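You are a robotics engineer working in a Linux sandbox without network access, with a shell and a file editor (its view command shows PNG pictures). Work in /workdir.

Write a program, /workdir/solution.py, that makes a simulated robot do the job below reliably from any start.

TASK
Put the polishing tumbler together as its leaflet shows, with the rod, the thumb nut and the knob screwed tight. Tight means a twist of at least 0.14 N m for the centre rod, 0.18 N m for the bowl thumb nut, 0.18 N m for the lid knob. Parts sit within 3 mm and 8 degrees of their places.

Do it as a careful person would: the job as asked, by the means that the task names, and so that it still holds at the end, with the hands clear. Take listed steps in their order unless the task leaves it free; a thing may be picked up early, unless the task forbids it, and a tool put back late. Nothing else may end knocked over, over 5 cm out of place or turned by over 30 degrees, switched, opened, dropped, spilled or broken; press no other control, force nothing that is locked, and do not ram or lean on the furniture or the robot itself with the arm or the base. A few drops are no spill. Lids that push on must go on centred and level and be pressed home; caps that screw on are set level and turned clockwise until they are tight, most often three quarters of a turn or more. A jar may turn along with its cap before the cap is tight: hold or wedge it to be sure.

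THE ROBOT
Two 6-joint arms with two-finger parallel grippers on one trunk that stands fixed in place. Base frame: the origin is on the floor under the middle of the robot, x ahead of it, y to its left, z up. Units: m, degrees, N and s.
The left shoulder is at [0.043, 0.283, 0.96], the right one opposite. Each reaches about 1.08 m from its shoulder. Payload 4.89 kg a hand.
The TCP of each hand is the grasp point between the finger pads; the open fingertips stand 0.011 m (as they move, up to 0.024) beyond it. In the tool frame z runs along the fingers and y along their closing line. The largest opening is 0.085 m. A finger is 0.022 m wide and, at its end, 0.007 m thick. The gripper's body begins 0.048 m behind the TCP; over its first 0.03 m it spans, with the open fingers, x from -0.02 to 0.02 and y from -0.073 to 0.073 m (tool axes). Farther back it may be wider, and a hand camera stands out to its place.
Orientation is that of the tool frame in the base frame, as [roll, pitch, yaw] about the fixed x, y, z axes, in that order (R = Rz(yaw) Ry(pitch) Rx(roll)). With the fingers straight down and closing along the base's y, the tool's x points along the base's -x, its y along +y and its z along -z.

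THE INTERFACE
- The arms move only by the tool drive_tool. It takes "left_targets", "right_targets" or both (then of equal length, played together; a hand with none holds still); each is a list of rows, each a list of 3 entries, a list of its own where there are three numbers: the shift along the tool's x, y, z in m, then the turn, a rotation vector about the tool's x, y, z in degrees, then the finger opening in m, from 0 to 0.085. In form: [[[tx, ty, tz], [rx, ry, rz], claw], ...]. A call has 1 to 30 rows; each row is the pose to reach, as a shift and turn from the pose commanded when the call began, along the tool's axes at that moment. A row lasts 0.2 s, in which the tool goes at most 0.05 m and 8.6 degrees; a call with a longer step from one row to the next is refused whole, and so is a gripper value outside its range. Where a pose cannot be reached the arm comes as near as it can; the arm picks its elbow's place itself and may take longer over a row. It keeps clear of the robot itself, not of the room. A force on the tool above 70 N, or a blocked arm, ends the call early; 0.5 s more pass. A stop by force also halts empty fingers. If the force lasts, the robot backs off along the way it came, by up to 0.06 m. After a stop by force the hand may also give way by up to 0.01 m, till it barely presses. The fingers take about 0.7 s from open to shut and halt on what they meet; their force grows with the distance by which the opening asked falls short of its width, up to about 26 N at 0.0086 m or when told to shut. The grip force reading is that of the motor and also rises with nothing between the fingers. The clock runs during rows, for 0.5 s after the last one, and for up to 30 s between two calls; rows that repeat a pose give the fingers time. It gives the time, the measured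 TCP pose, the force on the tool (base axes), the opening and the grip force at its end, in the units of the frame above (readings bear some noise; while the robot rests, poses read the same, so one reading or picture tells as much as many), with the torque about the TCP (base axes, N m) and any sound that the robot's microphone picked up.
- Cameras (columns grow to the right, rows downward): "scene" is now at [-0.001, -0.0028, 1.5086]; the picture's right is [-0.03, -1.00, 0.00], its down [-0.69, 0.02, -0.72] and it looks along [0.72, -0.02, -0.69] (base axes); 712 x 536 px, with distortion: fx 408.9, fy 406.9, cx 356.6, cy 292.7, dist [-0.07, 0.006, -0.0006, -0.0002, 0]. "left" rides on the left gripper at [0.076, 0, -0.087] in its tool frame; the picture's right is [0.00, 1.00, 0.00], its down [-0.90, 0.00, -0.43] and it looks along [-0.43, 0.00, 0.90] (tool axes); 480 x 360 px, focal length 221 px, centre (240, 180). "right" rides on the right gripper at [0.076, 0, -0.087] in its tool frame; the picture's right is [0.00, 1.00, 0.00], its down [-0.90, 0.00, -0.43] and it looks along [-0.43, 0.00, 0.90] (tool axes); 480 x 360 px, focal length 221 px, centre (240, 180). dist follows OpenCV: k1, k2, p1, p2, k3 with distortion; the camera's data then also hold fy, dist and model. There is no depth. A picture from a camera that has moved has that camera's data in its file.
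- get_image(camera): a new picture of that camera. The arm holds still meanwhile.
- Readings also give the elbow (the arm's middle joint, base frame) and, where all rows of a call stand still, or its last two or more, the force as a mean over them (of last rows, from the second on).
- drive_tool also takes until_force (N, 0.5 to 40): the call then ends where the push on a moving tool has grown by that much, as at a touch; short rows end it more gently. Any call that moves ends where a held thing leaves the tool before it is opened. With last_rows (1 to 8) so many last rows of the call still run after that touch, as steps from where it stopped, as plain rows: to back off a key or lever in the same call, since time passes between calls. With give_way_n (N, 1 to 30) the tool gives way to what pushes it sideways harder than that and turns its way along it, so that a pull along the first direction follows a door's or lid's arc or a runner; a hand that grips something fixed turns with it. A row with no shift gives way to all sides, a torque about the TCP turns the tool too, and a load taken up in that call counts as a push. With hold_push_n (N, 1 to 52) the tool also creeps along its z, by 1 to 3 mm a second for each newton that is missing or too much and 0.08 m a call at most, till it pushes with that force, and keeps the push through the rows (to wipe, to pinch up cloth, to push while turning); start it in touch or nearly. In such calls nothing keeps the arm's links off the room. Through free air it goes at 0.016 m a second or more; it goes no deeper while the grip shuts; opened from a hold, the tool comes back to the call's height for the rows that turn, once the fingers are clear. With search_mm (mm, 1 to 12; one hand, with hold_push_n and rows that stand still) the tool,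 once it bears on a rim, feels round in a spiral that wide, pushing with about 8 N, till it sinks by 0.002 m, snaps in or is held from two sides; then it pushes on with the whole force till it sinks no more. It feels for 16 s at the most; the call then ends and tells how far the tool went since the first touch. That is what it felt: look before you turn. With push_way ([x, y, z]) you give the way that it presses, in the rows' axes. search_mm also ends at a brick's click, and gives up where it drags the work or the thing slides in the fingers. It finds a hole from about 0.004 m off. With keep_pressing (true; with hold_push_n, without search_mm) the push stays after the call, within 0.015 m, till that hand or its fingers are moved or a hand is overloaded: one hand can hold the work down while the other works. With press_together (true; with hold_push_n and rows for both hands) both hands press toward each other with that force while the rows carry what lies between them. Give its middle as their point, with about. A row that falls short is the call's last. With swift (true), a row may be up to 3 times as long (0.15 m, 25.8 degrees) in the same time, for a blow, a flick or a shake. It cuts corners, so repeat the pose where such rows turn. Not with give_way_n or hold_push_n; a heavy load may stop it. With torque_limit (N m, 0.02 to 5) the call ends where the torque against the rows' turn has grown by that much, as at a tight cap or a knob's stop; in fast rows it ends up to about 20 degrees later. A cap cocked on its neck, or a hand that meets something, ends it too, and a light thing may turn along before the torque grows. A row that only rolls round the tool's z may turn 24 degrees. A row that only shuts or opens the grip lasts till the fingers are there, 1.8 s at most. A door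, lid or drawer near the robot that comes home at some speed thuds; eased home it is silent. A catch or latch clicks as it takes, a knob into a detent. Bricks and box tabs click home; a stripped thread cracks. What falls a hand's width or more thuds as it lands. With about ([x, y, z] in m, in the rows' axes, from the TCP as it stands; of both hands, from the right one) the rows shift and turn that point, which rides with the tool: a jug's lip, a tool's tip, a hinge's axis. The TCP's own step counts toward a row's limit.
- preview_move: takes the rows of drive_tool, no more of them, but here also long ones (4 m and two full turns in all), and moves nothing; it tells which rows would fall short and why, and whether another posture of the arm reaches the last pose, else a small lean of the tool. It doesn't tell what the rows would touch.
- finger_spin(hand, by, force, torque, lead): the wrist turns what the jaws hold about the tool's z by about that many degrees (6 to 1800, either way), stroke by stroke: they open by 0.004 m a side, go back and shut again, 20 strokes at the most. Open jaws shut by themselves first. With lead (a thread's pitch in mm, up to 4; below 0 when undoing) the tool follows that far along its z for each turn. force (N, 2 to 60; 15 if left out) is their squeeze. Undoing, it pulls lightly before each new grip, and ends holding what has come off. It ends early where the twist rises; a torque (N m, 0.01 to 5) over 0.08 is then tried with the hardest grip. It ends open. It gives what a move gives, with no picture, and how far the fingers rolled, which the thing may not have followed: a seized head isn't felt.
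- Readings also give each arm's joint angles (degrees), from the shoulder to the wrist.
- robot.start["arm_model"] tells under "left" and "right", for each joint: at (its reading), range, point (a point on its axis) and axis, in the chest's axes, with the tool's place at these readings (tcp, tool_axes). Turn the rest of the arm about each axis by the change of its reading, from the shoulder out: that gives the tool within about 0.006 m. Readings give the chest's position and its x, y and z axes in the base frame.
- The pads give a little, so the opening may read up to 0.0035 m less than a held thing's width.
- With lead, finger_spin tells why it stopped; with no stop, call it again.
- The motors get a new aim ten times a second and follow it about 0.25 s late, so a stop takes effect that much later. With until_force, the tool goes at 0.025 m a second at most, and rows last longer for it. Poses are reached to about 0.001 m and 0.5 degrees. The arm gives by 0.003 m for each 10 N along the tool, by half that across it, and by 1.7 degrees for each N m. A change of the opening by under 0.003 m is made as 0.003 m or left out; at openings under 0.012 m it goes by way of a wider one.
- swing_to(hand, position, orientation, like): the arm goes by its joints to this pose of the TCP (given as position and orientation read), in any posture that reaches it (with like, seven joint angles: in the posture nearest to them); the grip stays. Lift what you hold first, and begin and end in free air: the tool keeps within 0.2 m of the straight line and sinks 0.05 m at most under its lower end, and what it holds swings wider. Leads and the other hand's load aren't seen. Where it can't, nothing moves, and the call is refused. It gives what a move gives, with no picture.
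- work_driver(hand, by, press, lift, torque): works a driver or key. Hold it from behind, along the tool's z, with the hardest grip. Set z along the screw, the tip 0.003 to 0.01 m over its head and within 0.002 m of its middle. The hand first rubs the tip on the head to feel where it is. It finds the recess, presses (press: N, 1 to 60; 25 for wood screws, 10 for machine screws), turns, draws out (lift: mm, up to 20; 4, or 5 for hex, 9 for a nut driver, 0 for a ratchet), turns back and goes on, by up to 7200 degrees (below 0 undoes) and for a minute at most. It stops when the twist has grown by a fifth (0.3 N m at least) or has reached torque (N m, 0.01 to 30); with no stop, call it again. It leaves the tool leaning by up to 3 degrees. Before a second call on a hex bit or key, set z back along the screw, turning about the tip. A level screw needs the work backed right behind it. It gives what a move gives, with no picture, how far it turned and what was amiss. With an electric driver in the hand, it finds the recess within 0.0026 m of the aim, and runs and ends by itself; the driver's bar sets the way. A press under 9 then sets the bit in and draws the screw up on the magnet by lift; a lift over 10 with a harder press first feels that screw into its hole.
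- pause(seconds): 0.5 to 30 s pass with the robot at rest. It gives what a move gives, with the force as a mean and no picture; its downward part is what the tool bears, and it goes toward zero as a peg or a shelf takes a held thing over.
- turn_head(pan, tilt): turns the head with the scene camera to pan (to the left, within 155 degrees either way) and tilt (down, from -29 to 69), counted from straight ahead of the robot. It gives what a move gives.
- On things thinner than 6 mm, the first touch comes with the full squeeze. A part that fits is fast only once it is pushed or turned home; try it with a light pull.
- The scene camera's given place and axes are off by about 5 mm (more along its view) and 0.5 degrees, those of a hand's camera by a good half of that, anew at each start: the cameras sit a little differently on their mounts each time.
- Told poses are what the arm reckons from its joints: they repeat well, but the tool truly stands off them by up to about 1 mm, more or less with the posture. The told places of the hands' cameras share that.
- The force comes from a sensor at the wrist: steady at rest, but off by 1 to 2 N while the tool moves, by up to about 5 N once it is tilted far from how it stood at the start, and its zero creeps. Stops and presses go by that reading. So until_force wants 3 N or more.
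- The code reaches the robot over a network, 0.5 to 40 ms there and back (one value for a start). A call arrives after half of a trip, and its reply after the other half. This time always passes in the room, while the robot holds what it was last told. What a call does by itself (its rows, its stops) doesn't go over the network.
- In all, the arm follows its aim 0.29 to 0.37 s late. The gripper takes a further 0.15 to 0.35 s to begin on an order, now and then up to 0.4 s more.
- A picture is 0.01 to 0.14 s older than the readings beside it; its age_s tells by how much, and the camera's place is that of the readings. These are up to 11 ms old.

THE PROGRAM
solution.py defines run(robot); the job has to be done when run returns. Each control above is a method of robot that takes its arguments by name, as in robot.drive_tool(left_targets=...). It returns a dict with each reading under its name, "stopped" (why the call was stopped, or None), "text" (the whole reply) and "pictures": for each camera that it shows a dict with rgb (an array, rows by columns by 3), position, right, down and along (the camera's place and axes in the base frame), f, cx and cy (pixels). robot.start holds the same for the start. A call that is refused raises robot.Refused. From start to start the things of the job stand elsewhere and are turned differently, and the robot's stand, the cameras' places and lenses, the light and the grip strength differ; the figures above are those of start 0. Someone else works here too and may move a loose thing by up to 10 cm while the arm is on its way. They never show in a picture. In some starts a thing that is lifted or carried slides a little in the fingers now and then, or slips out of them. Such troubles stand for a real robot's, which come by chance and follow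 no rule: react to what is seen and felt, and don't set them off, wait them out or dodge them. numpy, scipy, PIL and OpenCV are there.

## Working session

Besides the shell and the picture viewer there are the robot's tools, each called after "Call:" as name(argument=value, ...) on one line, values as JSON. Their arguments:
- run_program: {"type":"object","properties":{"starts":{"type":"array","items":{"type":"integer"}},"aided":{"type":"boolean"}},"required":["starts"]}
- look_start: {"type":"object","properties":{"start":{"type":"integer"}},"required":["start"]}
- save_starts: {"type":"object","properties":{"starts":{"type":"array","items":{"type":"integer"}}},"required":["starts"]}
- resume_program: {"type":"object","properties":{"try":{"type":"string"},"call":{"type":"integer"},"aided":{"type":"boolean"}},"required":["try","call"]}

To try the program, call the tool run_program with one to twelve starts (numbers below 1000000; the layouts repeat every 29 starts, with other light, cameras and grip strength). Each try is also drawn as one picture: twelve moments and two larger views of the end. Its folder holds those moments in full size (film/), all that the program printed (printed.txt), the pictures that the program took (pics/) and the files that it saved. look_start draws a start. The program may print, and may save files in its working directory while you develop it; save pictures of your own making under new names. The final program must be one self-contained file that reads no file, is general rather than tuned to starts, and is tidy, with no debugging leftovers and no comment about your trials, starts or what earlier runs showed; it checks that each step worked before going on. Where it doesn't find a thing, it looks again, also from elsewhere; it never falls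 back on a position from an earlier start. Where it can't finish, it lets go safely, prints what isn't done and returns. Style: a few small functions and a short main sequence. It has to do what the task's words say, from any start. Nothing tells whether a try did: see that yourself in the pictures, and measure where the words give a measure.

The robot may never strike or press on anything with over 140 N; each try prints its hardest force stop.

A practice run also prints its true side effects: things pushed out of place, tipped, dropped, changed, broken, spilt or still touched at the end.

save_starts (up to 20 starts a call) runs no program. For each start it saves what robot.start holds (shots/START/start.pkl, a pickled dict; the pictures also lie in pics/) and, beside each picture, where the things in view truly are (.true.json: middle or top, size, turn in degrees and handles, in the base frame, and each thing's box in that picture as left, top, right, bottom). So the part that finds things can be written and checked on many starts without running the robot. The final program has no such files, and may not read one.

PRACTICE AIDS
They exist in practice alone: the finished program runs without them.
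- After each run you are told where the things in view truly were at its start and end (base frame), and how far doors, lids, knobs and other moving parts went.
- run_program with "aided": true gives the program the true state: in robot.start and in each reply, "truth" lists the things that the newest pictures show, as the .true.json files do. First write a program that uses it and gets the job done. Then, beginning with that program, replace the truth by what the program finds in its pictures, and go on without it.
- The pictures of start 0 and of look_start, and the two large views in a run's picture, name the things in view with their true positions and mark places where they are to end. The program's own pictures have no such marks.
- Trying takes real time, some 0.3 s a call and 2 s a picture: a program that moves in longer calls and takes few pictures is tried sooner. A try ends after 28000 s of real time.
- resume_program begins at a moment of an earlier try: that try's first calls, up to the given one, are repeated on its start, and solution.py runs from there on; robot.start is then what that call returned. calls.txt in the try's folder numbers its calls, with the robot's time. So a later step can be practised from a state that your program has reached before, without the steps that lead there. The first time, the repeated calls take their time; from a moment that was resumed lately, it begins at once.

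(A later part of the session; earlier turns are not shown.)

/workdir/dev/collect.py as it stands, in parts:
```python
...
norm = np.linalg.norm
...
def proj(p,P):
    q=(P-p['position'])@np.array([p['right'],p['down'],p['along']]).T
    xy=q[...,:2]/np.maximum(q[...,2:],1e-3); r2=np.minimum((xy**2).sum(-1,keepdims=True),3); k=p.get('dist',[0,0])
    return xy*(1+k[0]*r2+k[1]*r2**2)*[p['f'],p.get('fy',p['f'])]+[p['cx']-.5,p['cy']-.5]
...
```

View /workdir/pics/m.png

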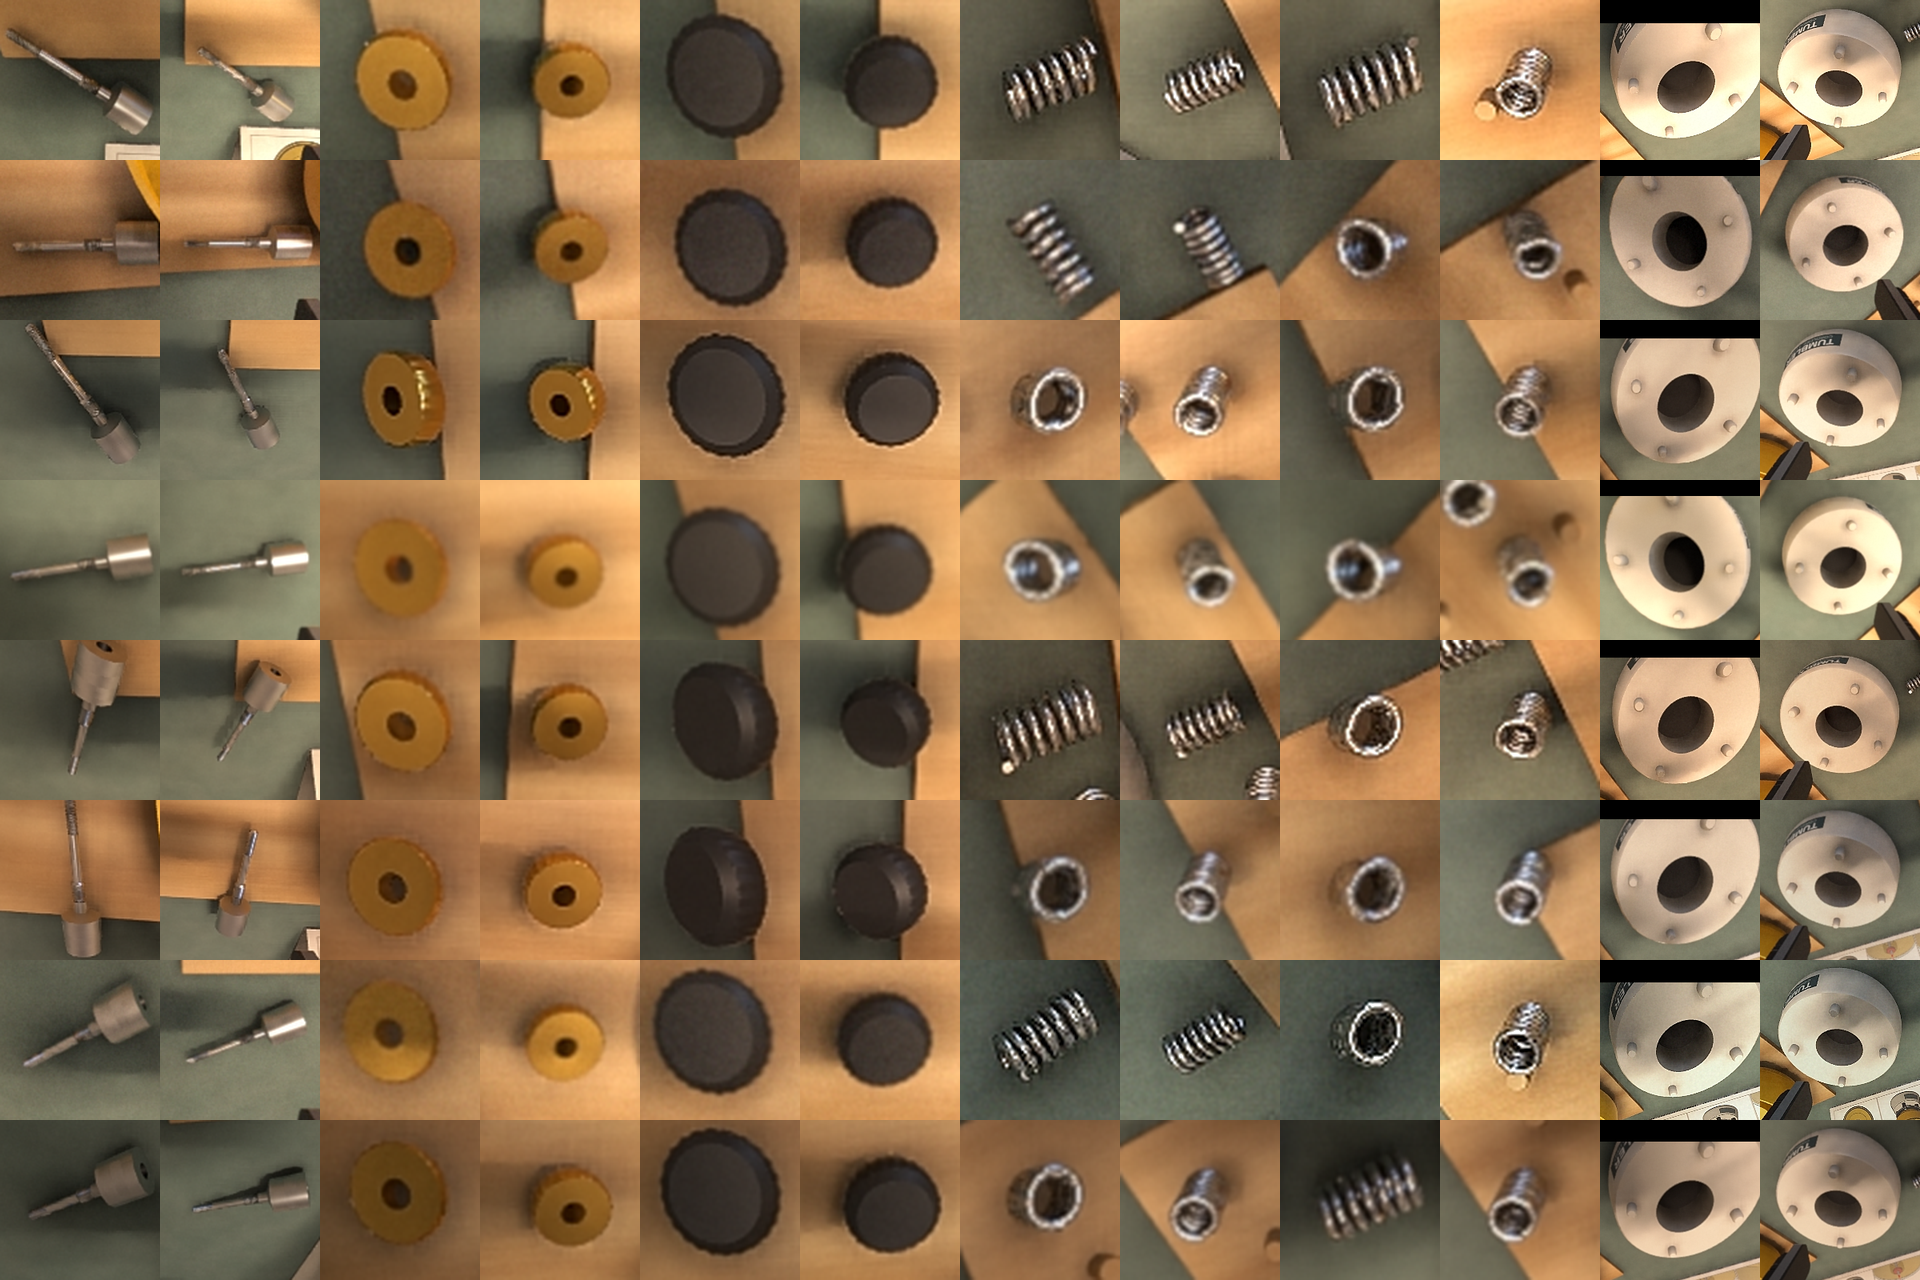

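```bash
cd /workdir && cat > dev/t3.py <<'EOF'
import sys; sys.path.insert(0,'dev')
from collect import *
np.set_printoptions(suppress=True,linewidth=220,precision=2)
S=(29,31,32,4,34,36,37,42)
def feat(p):
    L=np.log(cv2.GaussianBlur(p['rgb'].astype(np.float32),(0,0),0.8)+4)
    return np.dstack([L[...,0]-L[...,1],L[...,2]-L[...,1],L[...,1]])
spec={'base':(40,-12),'motor':(35,-34),'cushion':(32,0),'tumbler bowl':(45,-45),'tumbler lid':(50,-16),'washer':(8,0),'nut':(9,-1),'knob':(6,-1),'coil':(3,-12)}
rows={}
for s in S:
    D=pickle.load(open(f'runs/009_start{s}/views.pkl','rb'))
    for side in ('left','right'):
        P=[p for p in D['survey'] if p['side']==side]
        if not P: continue
        C=np.vstack([feat(p)[:208].reshape(-1,3) for p in P]); ref=np.array([-0.02,-0.19])
        for tol in (0.12,0.09,0.06,0.04): ref=np.median(C[norm(C[:,:2]-ref,axis=1)<tol][:,:2],0)
        lt=np.median(C[norm(C[:,:2]-ref,axis=1)<tol][:,2])
        w=ref+[0.33,-0.33]; B=C[C[:,2]>lt+.2]
        for tol in (0.2,0.15,0.1): w=np.median(B[norm(B[:,:2]-w,axis=1)<tol][:,:2],0)
        WW=B[norm(B[:,:2]-w,axis=1)<.15]
        print(s,side,'table',ref,round(lt,2),'wood',w-ref,round(np.median(WW[:,2])-lt,2),WW.std(0))
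        for t,V in D['close']:
            for n,(r,dz) in spec.items():
                if n in t['name'] and V[0]['side']==side:
                    v=V[1]; F=feat(v); a=np.linspace(0,6.28,40); m=norm(F[...,:2]-ref,axis=2)<.05
                    Q=np.c_[t['centre'][0]+r*1e-3*np.cos(a),t['centre'][1]+r*1e-3*np.sin(a),0*a+t['foot_top_z'][1]+dz*1e-3]
                    u=proj(v,Q).round().astype(int).clip(0,[479,359]); x=F[u[:,1],u[:,0]]-[*ref,np.median(F[m][:,2])]
                    rows.setdefault(n,[]).append(np.median(x,0))
for n,r in rows.items(): print(n); print(np.array(r).T)
EOF
python3 dev/t3.py
```

```text
29 left table [ 0.05 -0.23] 4.96 wood [ 0.21 -0.22] 0.34 [0.06 0.05 0.07]
29 right table [-0.   -0.22] 4.83 wood [ 0.28 -0.23] 0.35 [0.05 0.05 0.1 ]
31 right table [ 0.02 -0.18] 4.76 wood [ 0.29 -0.24] 0.32 [0.03 0.05 0.09]
32 left table [ 0.03 -0.2 ] 4.89 wood [ 0.25 -0.21] 0.33 [0.04 0.05 0.07]
32 right table [ 0.01 -0.19] 4.78 wood [ 0.27 -0.21] 0.37 [0.04 0.05 0.1 ]
4 right table [ 0.   -0.23] 4.88 wood [ 0.29 -0.25] 0.33 [0.04 0.05 0.08]
34 left table [ 0.07 -0.25] 4.83 wood [ 0.25 -0.21] 0.34 [0.05 0.06 0.07]
34 right table [ 0.03 -0.21] 4.74 wood [ 0.28 -0.22] 0.39 [0.04 0.05 0.11]
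36 left table [-0.   -0.17] 4.72 wood [ 0.28 -0.24] 0.34 [0.04 0.05 0.08]
36 right table [ 0.04 -0.19] 4.74 wood [ 0.28 -0.23] 0.39 [0.04 0.05 0.1 ]
37 left table [-0.06 -0.16] 4.87 wood [ 0.27 -0.23] 0.32 [0.04 0.05 0.09]
37 right table [ 0.  -0.2] 4.83 wood [ 0.28 -0.23] 0.35 [0.04 0.05 0.09]
42 left table [ 0.02 -0.19] 4.7 wood [ 0.29 -0.24] 0.36 [0.03 0.05 0.09]
42 right table [-0.02 -0.18] 4.58 wood [ 0.29 -0.23] 0.37 [0.03 0.05 0.11]
cushion
[[ 0.96  1.02  0.97  0.99  0.97  0.98  0.97  0.99]
 [-0.11 -0.12 -0.11 -0.11 -0.12 -0.1  -0.1  -0.11]
 [-0.43 -0.81 -0.41 -0.76 -0.43 -0.46 -0.46 -0.4 ]]
motor
[[ 0.14  0.14  0.15  0.13  0.15  0.14  0.14  0.14]
 [ 0.07  0.07  0.06  0.08  0.06  0.07  0.07  0.07]
 [-0.65 -0.87 -0.43 -0.83 -0.52 -0.46 -0.46 -0.46]]
coil
[[ 0.06  0.04  0.07  0.07  0.12  0.16  0.14  0.17  0.13  0.13  0.11  0.06  0.11  0.12  0.13  0.15  0.06  0.05  0.07  0.07  0.08  0.1   0.06  0.09  0.08  0.06  0.14  0.08  0.11  0.06  0.11  0.1 ]
 [ 0.13  0.15  0.14  0.13  0.07  0.02  0.04 -0.    0.1   0.11  0.09  0.14  0.06  0.04  0.06  0.02  0.13  0.14  0.13  0.13  0.1   0.13  0.14  0.13  0.1   0.13  0.07  0.1   0.1   0.13  0.07  0.12]
 [-0.3  -0.09 -0.12  0.04  0.1  -0.27 -0.23 -0.19 -0.4  -0.82  0.07  0.02 -0.06 -0.24 -0.22  0.05 -0.15 -0.02  0.12  0.06  0.16  0.3   0.18  0.14 -0.16 -0.84 -0.79 -0.43 -0.07  0.11 -0.27 -0.01]]
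base
[[-0.02  0.08  0.12  0.1   0.07  0.1   0.06  0.    0.1   0.11  0.1   0.13  0.11  0.12  0.13  0.14]
 [ 0.05  0.04  0.02  0.03  0.04  0.04  0.03  0.03  0.04  0.04  0.03  0.03  0.03  0.03  0.01  0.02]
 [ 0.55  0.47  0.5   0.49  0.58  0.54  0.48  0.48  0.53  0.5   0.58  0.59  0.6   0.55  0.62  0.55]]
tumbler lid
[[0.03 0.04 0.03 0.03 0.03 0.03 0.03 0.03]
 [0.1  0.08 0.09 0.09 0.09 0.09 0.08 0.08]
 [0.3  0.32 0.27 0.3  0.28 0.3  0.22 0.31]]
washer
[[ 0.98  1.02  0.96  0.98  0.99  1.    1.    1.01]
 [-0.12 -0.14 -0.13 -0.12 -0.12 -0.13 -0.13 -0.14]
 [-0.35 -0.59 -0.38 -0.56 -0.4  -0.47 -0.48 -0.56]]
knob
[[ 0.15  0.14  0.15  0.15  0.15  0.16  0.15  0.15]
 [ 0.08  0.07  0.07  0.07  0.04  0.05  0.06  0.07]
 [-0.66 -0.34 -0.4  -0.43 -0.99 -0.72 -0.55 -0.47]]
nut
[[ 0.39  0.39  0.39  0.39  0.4   0.39  0.36  0.41]
 [-0.75 -0.73 -0.65 -0.74 -0.8  -0.76 -0.75 -0.76]
 [-0.04  0.2  -0.16  0.18  0.03  0.25  0.32  0.15]]
tumbler bowl
[[ 0.38  0.39  0.38  0.38  0.39  0.39  0.39  0.4 ]
 [-1.01 -1.09 -1.06 -1.09 -1.11 -1.05 -1.03 -0.99]
 [ 0.32  0.24  0.23  0.23  0.26  0.26  0.2   0.25]]
```

```bash
cd /workdir && cat > dev/t4.py <<'EOF'
import sys; sys.path.insert(0,'dev')
from collect import *
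from PIL import Image
np.set_printoptions(suppress=True,linewidth=220,precision=2)
S=(29,31,32,4,34,36,37,42)
def feat(p,c=1e9):
    x=cv2.GaussianBlur(p['rgb'].astype(np.float32),(0,0),0.7)
    L=np.log((x+4))
    return np.dstack([L[...,0]-L[...,1],L[...,2]-L[...,1],L[...,1]])
W=Image.new('RGB',(1920,8*160))
for i,s in enumerate(S):
    D=pickle.load(open(f'runs/009_start{s}/views.pkl','rb')); k=0; refs={}
    for side in ('left','right'):
        P=[p for p in D['survey'] if p['side']==side]
        if not P: continue
        C=np.vstack([feat(p)[:208].reshape(-1,3) for p in P]); ref=np.array([-0.02,-0.19])
        for tol in (0.12,0.09,0.06,0.04): ref=np.median(C[norm(C[:,:2]-ref,axis=1)<tol][:,:2],0)
        refs[side]=ref
        C=np.vstack([feat(p)[:208].reshape(-1,3) for t,V in D['close'] for p in V if p['side']==side])-[*ref,0]
        if side=='right':
          for nm,m in (('tab',norm(C[:,:2],axis=1)<.09),('wood',(norm(C[:,:2]-[.33,-.3],axis=1)<.25))):
            print(s,nm,*[np.median(C[m&(abs(C[:,2]-l)<.1)][:,:2],0) if (m&(abs(C[:,2]-l)<.1)).sum()>100 else '-' for l in np.arange(3.9,5.6,.25)])
    for name,half,which in (('rod',60,(0,1)),('nut',30,(0,1)),('knob',30,(0,1)),('coil',30,(0,1,2,5)),('base',100,(0,1))):
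        L=[(t,v) for t,V in D['close'] if name in t['name'] for v in V]
        for j in which:
            t,v=L[j]; u,w=proj(v,np.array(t['centre'])).astype(int)
            F=feat(v)[...,:2]-refs[v['side']]; n=F@[.64,.77]
            im=np.dstack([n/.15,n/.15,-n/.4]).clip(0,1)*255
            W.paste(Image.fromarray(im.astype(np.uint8)).crop((u-half,w-half,u+half,w+half)).resize((160,160),Image.LANCZOS),(k*160,i*160)); k+=1
W.save('pics/m.png')
EOF
python3 dev/t4.py
```

```text
29 tab [-0.    0.01] [-0.02  0.02] [-0.01  0.01] [-0.  0.] [ 0. -0.] [-0.  0.] [0.07 0.05]
29 wood [ 0.38 -0.37] [ 0.35 -0.31] [ 0.33 -0.22] [ 0.34 -0.26] [ 0.31 -0.22] [ 0.29 -0.25] [ 0.21 -0.18]
31 tab [ 0.   -0.01] [ 0. -0.] [0. 0.] [0. 0.] [0. 0.] [0.03 0.07] [0.06 0.05]
31 wood [ 0.36 -0.28] [ 0.34 -0.25] [ 0.34 -0.2 ] [ 0.33 -0.21] [ 0.31 -0.25] [ 0.28 -0.23] [ 0.19 -0.22]
32 tab [-0.03  0.04] [-0.04  0.05] [-0.01  0.02] [-0.  0.] [ 0. -0.] [0.05 0.06] [0.06 0.06]
32 wood [ 0.35 -0.33] [ 0.32 -0.26] [ 0.33 -0.26] [ 0.32 -0.23] [ 0.3  -0.25] [ 0.27 -0.22] [ 0.2  -0.17]
4 tab [-0.01  0.02] [-0.01  0.01] [-0.  0.] [0. 0.] [0.   0.01] [0. 0.] [0.06 0.03]
4 wood [ 0.38 -0.3 ] [ 0.36 -0.27] [ 0.34 -0.23] [ 0.33 -0.19] [ 0.32 -0.24] [ 0.29 -0.24] [ 0.2 -0.2]
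34 tab [-0.03  0.05] [-0.03  0.04] [-0.01  0.01] [-0.  0.] [0.   0.01] [ 0.01 -0.  ] [0.05 0.05]
34 wood [ 0.37 -0.36] [ 0.34 -0.31] [ 0.34 -0.27] [ 0.32 -0.24] [ 0.31 -0.25] [ 0.28 -0.22] [ 0.19 -0.21]
36 tab [-0.01  0.01] [-0.01  0.01] [-0.  0.] [-0.  0.] [ 0.01 -0.  ] [0.03 0.08] [0.04 0.05]
36 wood [ 0.36 -0.33] [ 0.35 -0.29] [ 0.34 -0.28] [ 0.34 -0.26] [ 0.31 -0.26] [ 0.27 -0.21] [ 0.18 -0.22]
37 tab [0.01 0.01] [-0.03  0.04] [-0.02  0.03] [-0.01  0.01] [ 0. -0.] [0.02 0.08] [0.06 0.04]
37 wood [ 0.36 -0.33] [ 0.32 -0.27] [ 0.32 -0.25] [ 0.32 -0.24] [ 0.31 -0.24] [ 0.28 -0.23] [ 0.22 -0.2 ]
42 tab [-0.01  0.  ] [-0.01  0.01] [-0.  0.] [ 0. -0.] [0.03 0.08] - -
42 wood [ 0.36 -0.33] [ 0.35 -0.29] [ 0.34 -0.27] [ 0.34 -0.25] [ 0.3  -0.25] [ 0.28 -0.22] -
```

View /workdir/pics/m.png

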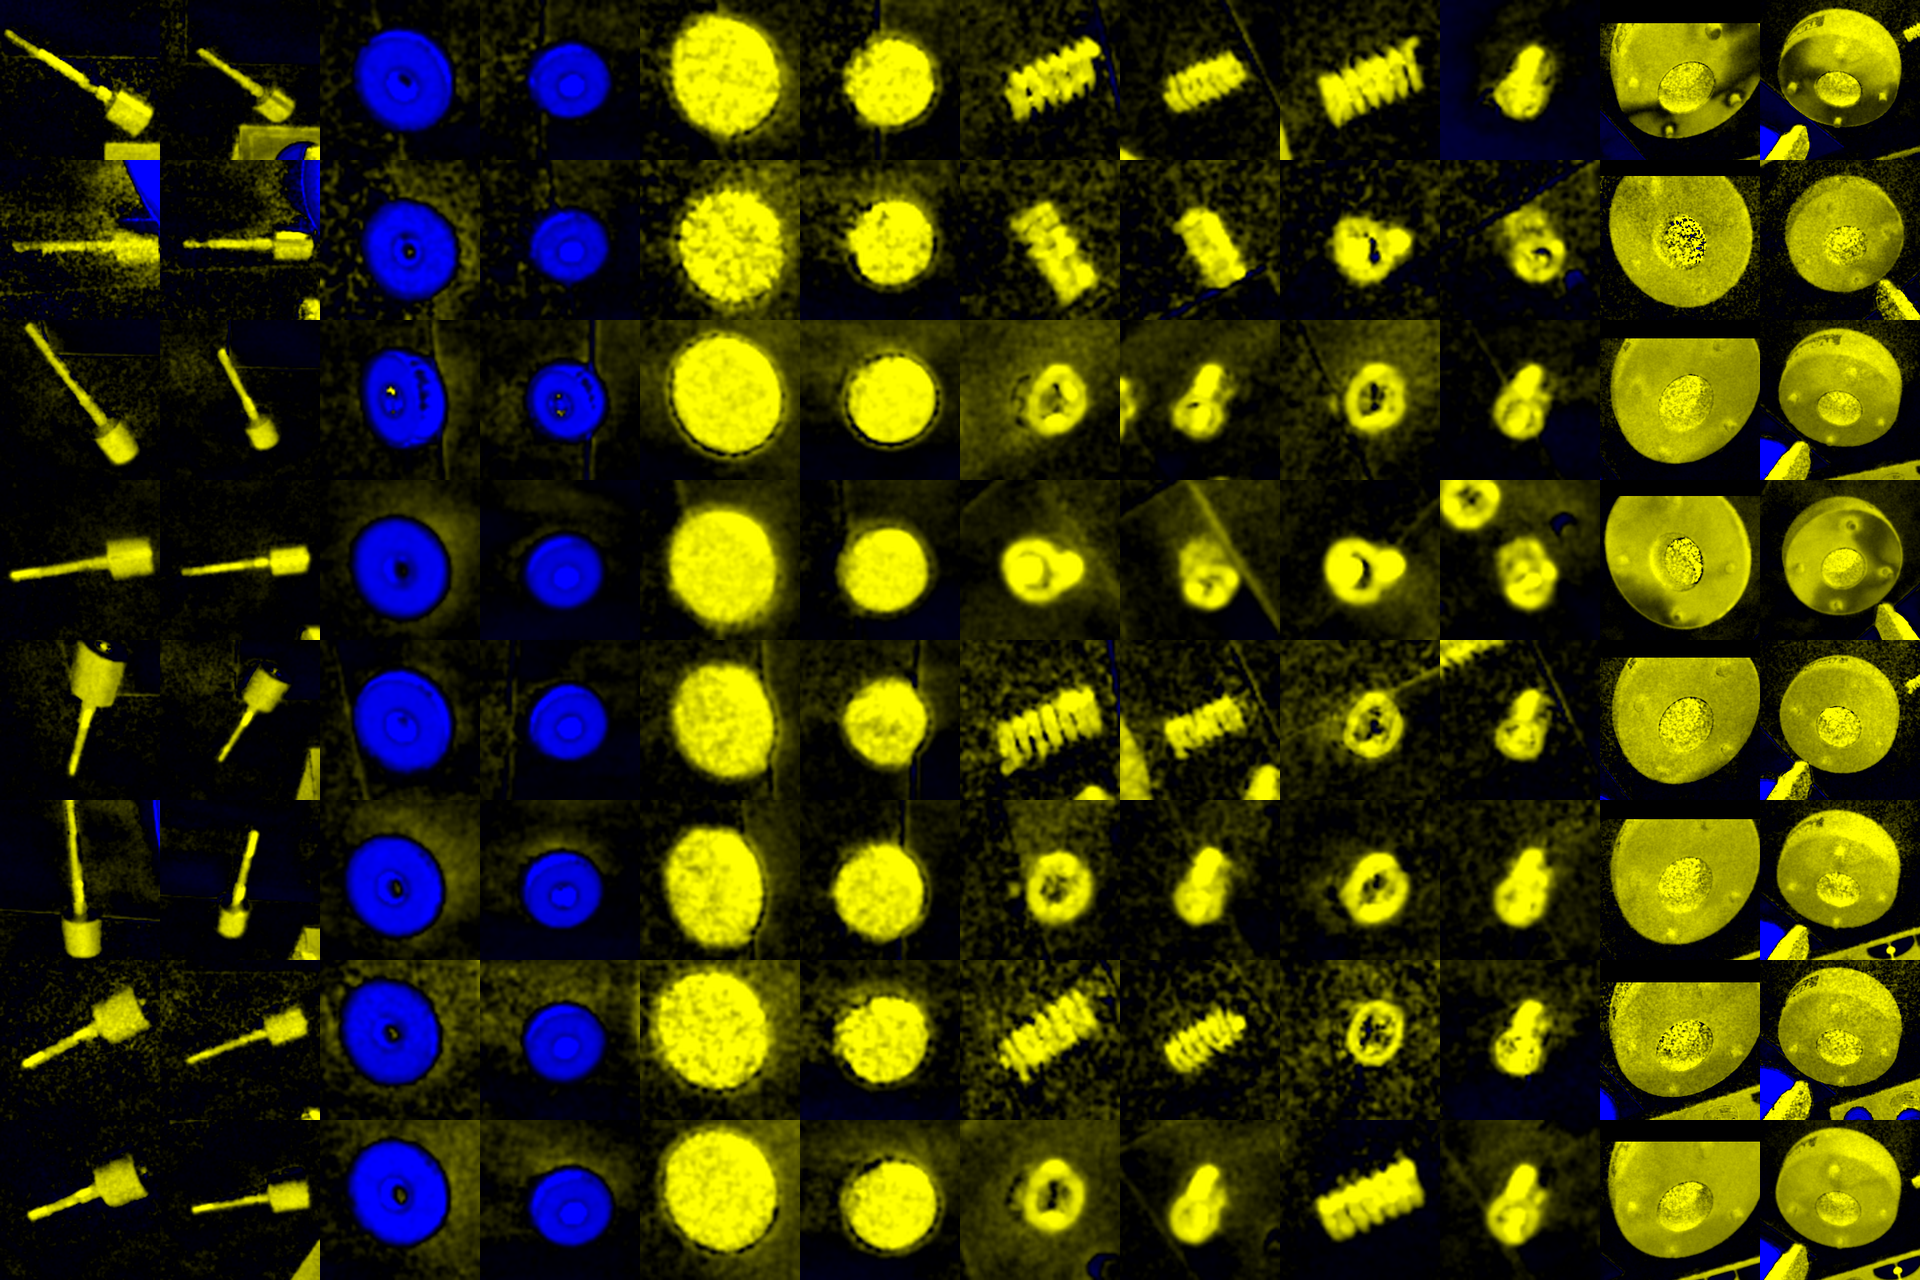

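```bash
cd /workdir && cat > dev/vis.py <<'EOF'
from dataclasses import dataclass, replace, field
import cv2
import numpy as np
from scipy.optimize import least_squares
from scipy.spatial.transform import Rotation
MM = 0.001
TABLE = 0.74
UP = np.array([0.0, 0.0, 1.0])
norm = np.linalg.norm
def unit(v): return v / np.maximum(norm(v, axis=-1, keepdims=True), 1e-9)
def rot(vector): return Rotation.from_rotvec(vector, degrees=True).as_matrix()
def rz(angle): return rot([0, 0, angle])
def heading(v): return np.degrees(np.arctan2(v[1], v[0]))
def wrap(angle, period=360): return (angle + period / 2) % period - period / 2
def tilt(axis): return np.degrees(np.arccos(np.clip(axis[2], -1, 1)))
def lean(axis): return rz(heading(axis))[:, 1] * tilt(axis)
def circle(n): 
    a = np.arange(n) * 2 * np.pi / n
    return np.c_[np.cos(a), np.sin(a), 0 * a]

@dataclass(frozen=True)
class Kind:
    name: str
    colour: str
    shape: tuple
    level: float
BASE = Kind('base', 'white', (((78, 0), (78, 8), (68, 50)),), 40)
SPRING = Kind('spring', 'grey', (((8.8, 0), (8.8, 30)),), 22)
PLATE = Kind('motor plate', 'black', (((66, 50), (66, 55)),), 55)
CUSHION = Kind('cushion', 'red', (((46, 0), (46, 4)),), 14)
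ROD = Kind('rod', 'grey', (((12.5, 0), (12.5, 25), (4, 29)), ((3.4, 29), (2.6, 89))), 20)
BOWL = Kind('tumbler bowl', 'yellow', (((55, 0), (75, 70)),), 65)
NUT = Kind('nut', 'yellow', (((11, 0), (14, 3), (14, 14)),), 12)
LID = Kind('tumbler lid', 'smoke', (((77, 6), (77, 9)),), 10)
WASHER = Kind('washer', 'red', (((13, 0), (13, 5)),), 10)
KNOB = Kind('knob', 'black', (((14, 0), (17, 4), (17, 16), (14, 19)),), 14)

@dataclass(eq=False)
class Part:
    kind: Kind
    foot: np.ndarray
    axis: np.ndarray
    score: float = 0
    def place(self, points): return self.foot + points @ rot(lean(self.axis)).T
    def pieces(self): return [np.vstack([r * circle(48) + z * UP for r, z in piece]) * MM for piece in self.kind.shape]

def chroma(rgb):
    logs = np.log(cv2.GaussianBlur(rgb.astype(np.float32), (0, 0), 0.7) + 4)
    return logs[..., ::2] - logs[..., 1:2], logs[..., 1]
def table_tint(rgb):
    hues, tint = chroma(rgb)[0], np.array([0.0, -0.2])
    for spread in (0.1, 0.08, 0.06, 0.04):
        tint = np.median(hues[norm(hues - tint, axis=2) < spread], axis=0)
    return tint
def colour_maps(rgb, tint):
    hues, light = chroma(rgb)
    red, blue = np.moveaxis(hues - tint, 2, 0)
    grey = 0.64 * red + 0.77 * blue
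    ground = abs(grey) < 0.04
    grey -= np.median(grey[ground])
    glare = (light - 5.42) / 0.05
    light = light - np.median((light - 1.2 * red)[ground])
    neutral = np.minimum((grey - 0.065) / 0.04, (0.3 - abs(red - 0.15)) / 0.05)
    maps = {'red': [(red - 0.6) / 0.2],
            'yellow': [(-0.17 - grey) / 0.1],
            'grey': [neutral],
            'black': [neutral, (-0.1 - light) / 0.2],
            'smoke': [(grey - 0.045) / 0.03, (blue - red + 0.02) / 0.04, (light + 0.2) / 0.1, -glare],
            'white': [np.maximum(np.minimum((grey - 0.04) / 0.03, (red - blue) / 0.04), glare), (blue + 0.08) / 0.05, (light + 0.1) / 0.2]}
    return {name: np.clip(np.min(tests, axis=0), -1, 1).astype(np.float32) for name, tests in maps.items()}
def sample(image, pixels):
    return cv2.remap(image, pixels.astype(np.float32), None, cv2.INTER_LINEAR)

class Camera:
    def __init__(self, rgb): self.tint, self.error = table_tint(rgb), np.zeros(6)
class View:
    def __init__(self, picture, camera):
        self.picture, self.camera = picture, camera
        self.eye = np.array(picture['position'])
        self.axes = np.array([picture['right'], picture['down'], picture['along']]).T
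        self.maps = colour_maps(picture['rgb'], camera.tint)
        self.clear = np.ones(picture['rgb'].shape[:2], np.float32)
        self.clear[208:, :172] = self.clear[208:, 308:] = self.clear[320:] = 0
    def project(self, points):
        e, p = self.camera.error, self.picture
        q = ((points - self.eye) @ self.axes - e[:3] * MM) @ rot(e[3:])
        return q[..., :2] / np.maximum(q[..., 2:], MM) * p['f'] + [p['cx'] - 0.5, p['cy'] - 0.5]
    def hide(self, part):
        for piece in part.pieces():
            hull = cv2.convexHull(self.project(part.place(piece)).round().astype(np.int32))
            cv2.fillConvexPoly(self.clear, hull, 0)
            cv2.polylines(self.clear, [hull], True, 0, 7)

def top_view(views, colour, grid):
    total, weights = 0, 1e-3
    for view in views:
        pixels = view.project(grid)
        weight = sample(view.clear, pixels) * (0.3 / norm(grid - view.eye, axis=-1)) ** 4
        total, weights = total + weight * sample(view.maps[colour], pixels), weights + weight
    return (total / (weights + 0.05)).astype(np.float32)
CELL = 2.5 * MM
def spot(kind, views, grid, allowed):
    poses = [(UP, kind.level + 5)]
    if kind in (SPRING, ROD):
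        poses += [(axis, 13) for axis in (circle(48) if kind is ROD else circle(12)[:6])]
    tops = {z: top_view(views, kind.colour, grid + z * MM * UP) for z in {z for _, z in poses}}
    found = []
    for axis, z in poses:
        part = Part(kind, np.zeros(3), axis)
        inner = np.zeros((85, 85), np.float32)
        for piece in part.pieces():
            cv2.fillConvexPoly(inner, cv2.convexHull((part.place(piece)[:, 1::-1] / CELL + 42).round().astype(np.int32)), 1)
        around = cv2.dilate(inner, np.ones((9, 9))) - cv2.dilate(inner, np.ones((3, 3)))
        score = cv2.filter2D(tops[z], -1, inner / inner.sum() - around / around.sum()) * allowed / 2
        foot = grid.reshape(-1, 3)[score.argmax()] + (z - kind.level * axis[2]) * MM * UP
        found.append(Part(kind, foot, axis, score.max()))
    return sorted(found, key=lambda part: -part.score)
EOF
cat > dev/t5.py <<'EOF'
import sys,pickle,time; sys.path.insert(0,'dev')
from vis import *
from PIL import Image
np.set_printoptions(suppress=True,linewidth=220,precision=1)
S=(29,31,32,4,34,36,37,42); ims=[]
for s in S:
    D=pickle.load(open(f'runs/009_start{s}/views.pkl','rb')); cams={}; t0=time.time()
    V=[View(p,cams.setdefault(p['side'],Camera(p['rgb']))) for p in D['survey']]
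    X,Y=np.mgrid[0.2:1.4:CELL,-0.9:0.6:CELL]; G=np.dstack([X,Y,0*X+TABLE]); o,yaw,hw=D['table']
    q=(G-o)@rz(yaw); allowed=(abs(q[...,0]-.385)<.385)&(abs(q[...,1])<hw)
    T=[t for t,_ in D['close']]; out=[]
    im=np.dstack([top_view(V,c,G+z*MM*UP) for c,z in (('white',45),('smoke',15),('black',20))])
    for k in (BOWL,PLATE,BASE,LID,CUSHION,WASHER,NUT,KNOB,ROD,SPRING,SPRING,SPRING,SPRING,SPRING,ROD,KNOB,NUT,WASHER):
        p=spot(k,V,G,allowed)[0]
        if len(out)<13:
            for v in V: v.hide(p)
        c=p.foot+p.axis*k.shape[-1][-1][1]*MM/2
        e=min(norm((c-t['centre'])[:2]) for t in T if k.name in t['name'])
        out.append('%s %.2f %s'%(k.name[-4:],p.score,'%.0f'%(e*1000) if len(out)<13 else ''))
    print(s,' | '.join(out),'%.1fs'%(time.time()-t0))
    g=top_view(V,'grey',G+15*MM*UP)
    ims.append(np.vstack([im[::-1,::-1][40:420],np.dstack([g]*3)[::-1,::-1][40:420]])*127+128)
Image.fromarray(np.vstack([np.hstack(ims[:4]),np.hstack(ims[4:])]).astype(np.uint8)).resize((1920,1216)).save('pics/m.png')
EOF
python3 dev/t5.py
```

```text
29 bowl 0.70 2 | late 0.87 3 | base 0.58 2 |  lid 0.79 2 | hion 0.80 3 | sher 0.71 2 | nut 0.72 2 | knob 0.72 4 | rod 0.71 6 | ring 0.76 4 | ring 0.75 3 | ring 0.67 7 | ring 0.63 7 | ring 0.54  | rod 0.51  | knob 0.47  | nut 0.51  | sher 0.46  12.1s
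31 bowl 0.80 6 | late 0.87 4 | base 0.59 5 |  lid 0.74 4 | hion 0.82 3 | sher 0.71 4 | nut 0.74 5 | knob 0.72 4 | rod 0.59 9 | ring 0.79 4 | ring 0.79 4 | ring 0.76 3 | ring 0.67 4 | ring 0.49  | rod 0.52  | knob 0.46  | nut 0.54  | sher 0.47  10.8s
32 bowl 0.79 4 | late 0.88 2 | base 0.56 8 |  lid 0.77 0 | hion 0.81 1 | sher 0.73 0 | nut 0.58 5 | knob 0.73 4 | rod 0.60 32 | ring 0.78 2 | ring 0.76 0 | ring 0.76 3 | ring 0.71 2 | ring 0.57  | rod 0.46  | knob 0.46  | nut 0.54  | sher 0.46  9.3s
4 bowl 0.71 5 | late 0.89 6 | base 0.61 3 |  lid 0.75 5 | hion 0.83 6 | sher 0.71 2 | nut 0.72 3 | knob 0.70 1 | rod 0.71 29 | ring 0.81 5 | ring 0.79 3 | ring 0.78 3 | ring 0.75 5 | ring 0.49  | rod 0.48  | knob 0.47  | nut 0.54  | sher 0.47  9.1s
34 bowl 0.81 2 | late 0.86 3 | base 0.52 4 |  lid 0.78 0 | hion 0.80 0 | sher 0.71 0 | nut 0.77 2 | knob 0.67 5 | rod 0.65 30 | ring 0.73 1 | ring 0.73 2 | ring 0.65 2 | ring 0.57 4 | ring 0.50  | rod 0.52  | knob 0.48  | nut 0.52  | sher 0.46  9.4s
36 bowl 0.71 5 | late 0.89 2 | base 0.52 6 |  lid 0.79 4 | hion 0.81 5 | sher 0.73 3 | nut 0.63 4 | knob 0.70 2 | rod 0.69 40 | ring 0.80 2 | ring 0.78 3 | ring 0.76 2 | ring 0.75 1 | ring 0.53  | rod 0.52  | knob 0.47  | nut 0.48  | sher 0.46  8.7s
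37 bowl 0.74 4 | late 0.88 4 | base 0.60 5 |  lid 0.79 0 | hion 0.80 3 | sher 0.68 3 | nut 0.67 4 | knob 0.69 4 | rod 0.73 33 | ring 0.70 4 | ring 0.67 4 | ring 0.60 180 | ring 0.58 6 | ring 0.58  | rod 0.48  | knob 0.46  | nut 0.52  | sher 0.46  9.0s
42 bowl 0.66 2 | late 0.89 3 | base 0.60 5 |  lid 0.79 4 | hion 0.81 3 | sher 0.73 1 | nut 0.74 2 | knob 0.67 2 | rod 0.65 32 | ring 0.79 3 | ring 0.78 2 | ring 0.71 2 | ring 0.66 10 | ring 0.55  | rod 0.54  | knob 0.48  | nut 0.48  | sher 0.46  9.1s
```

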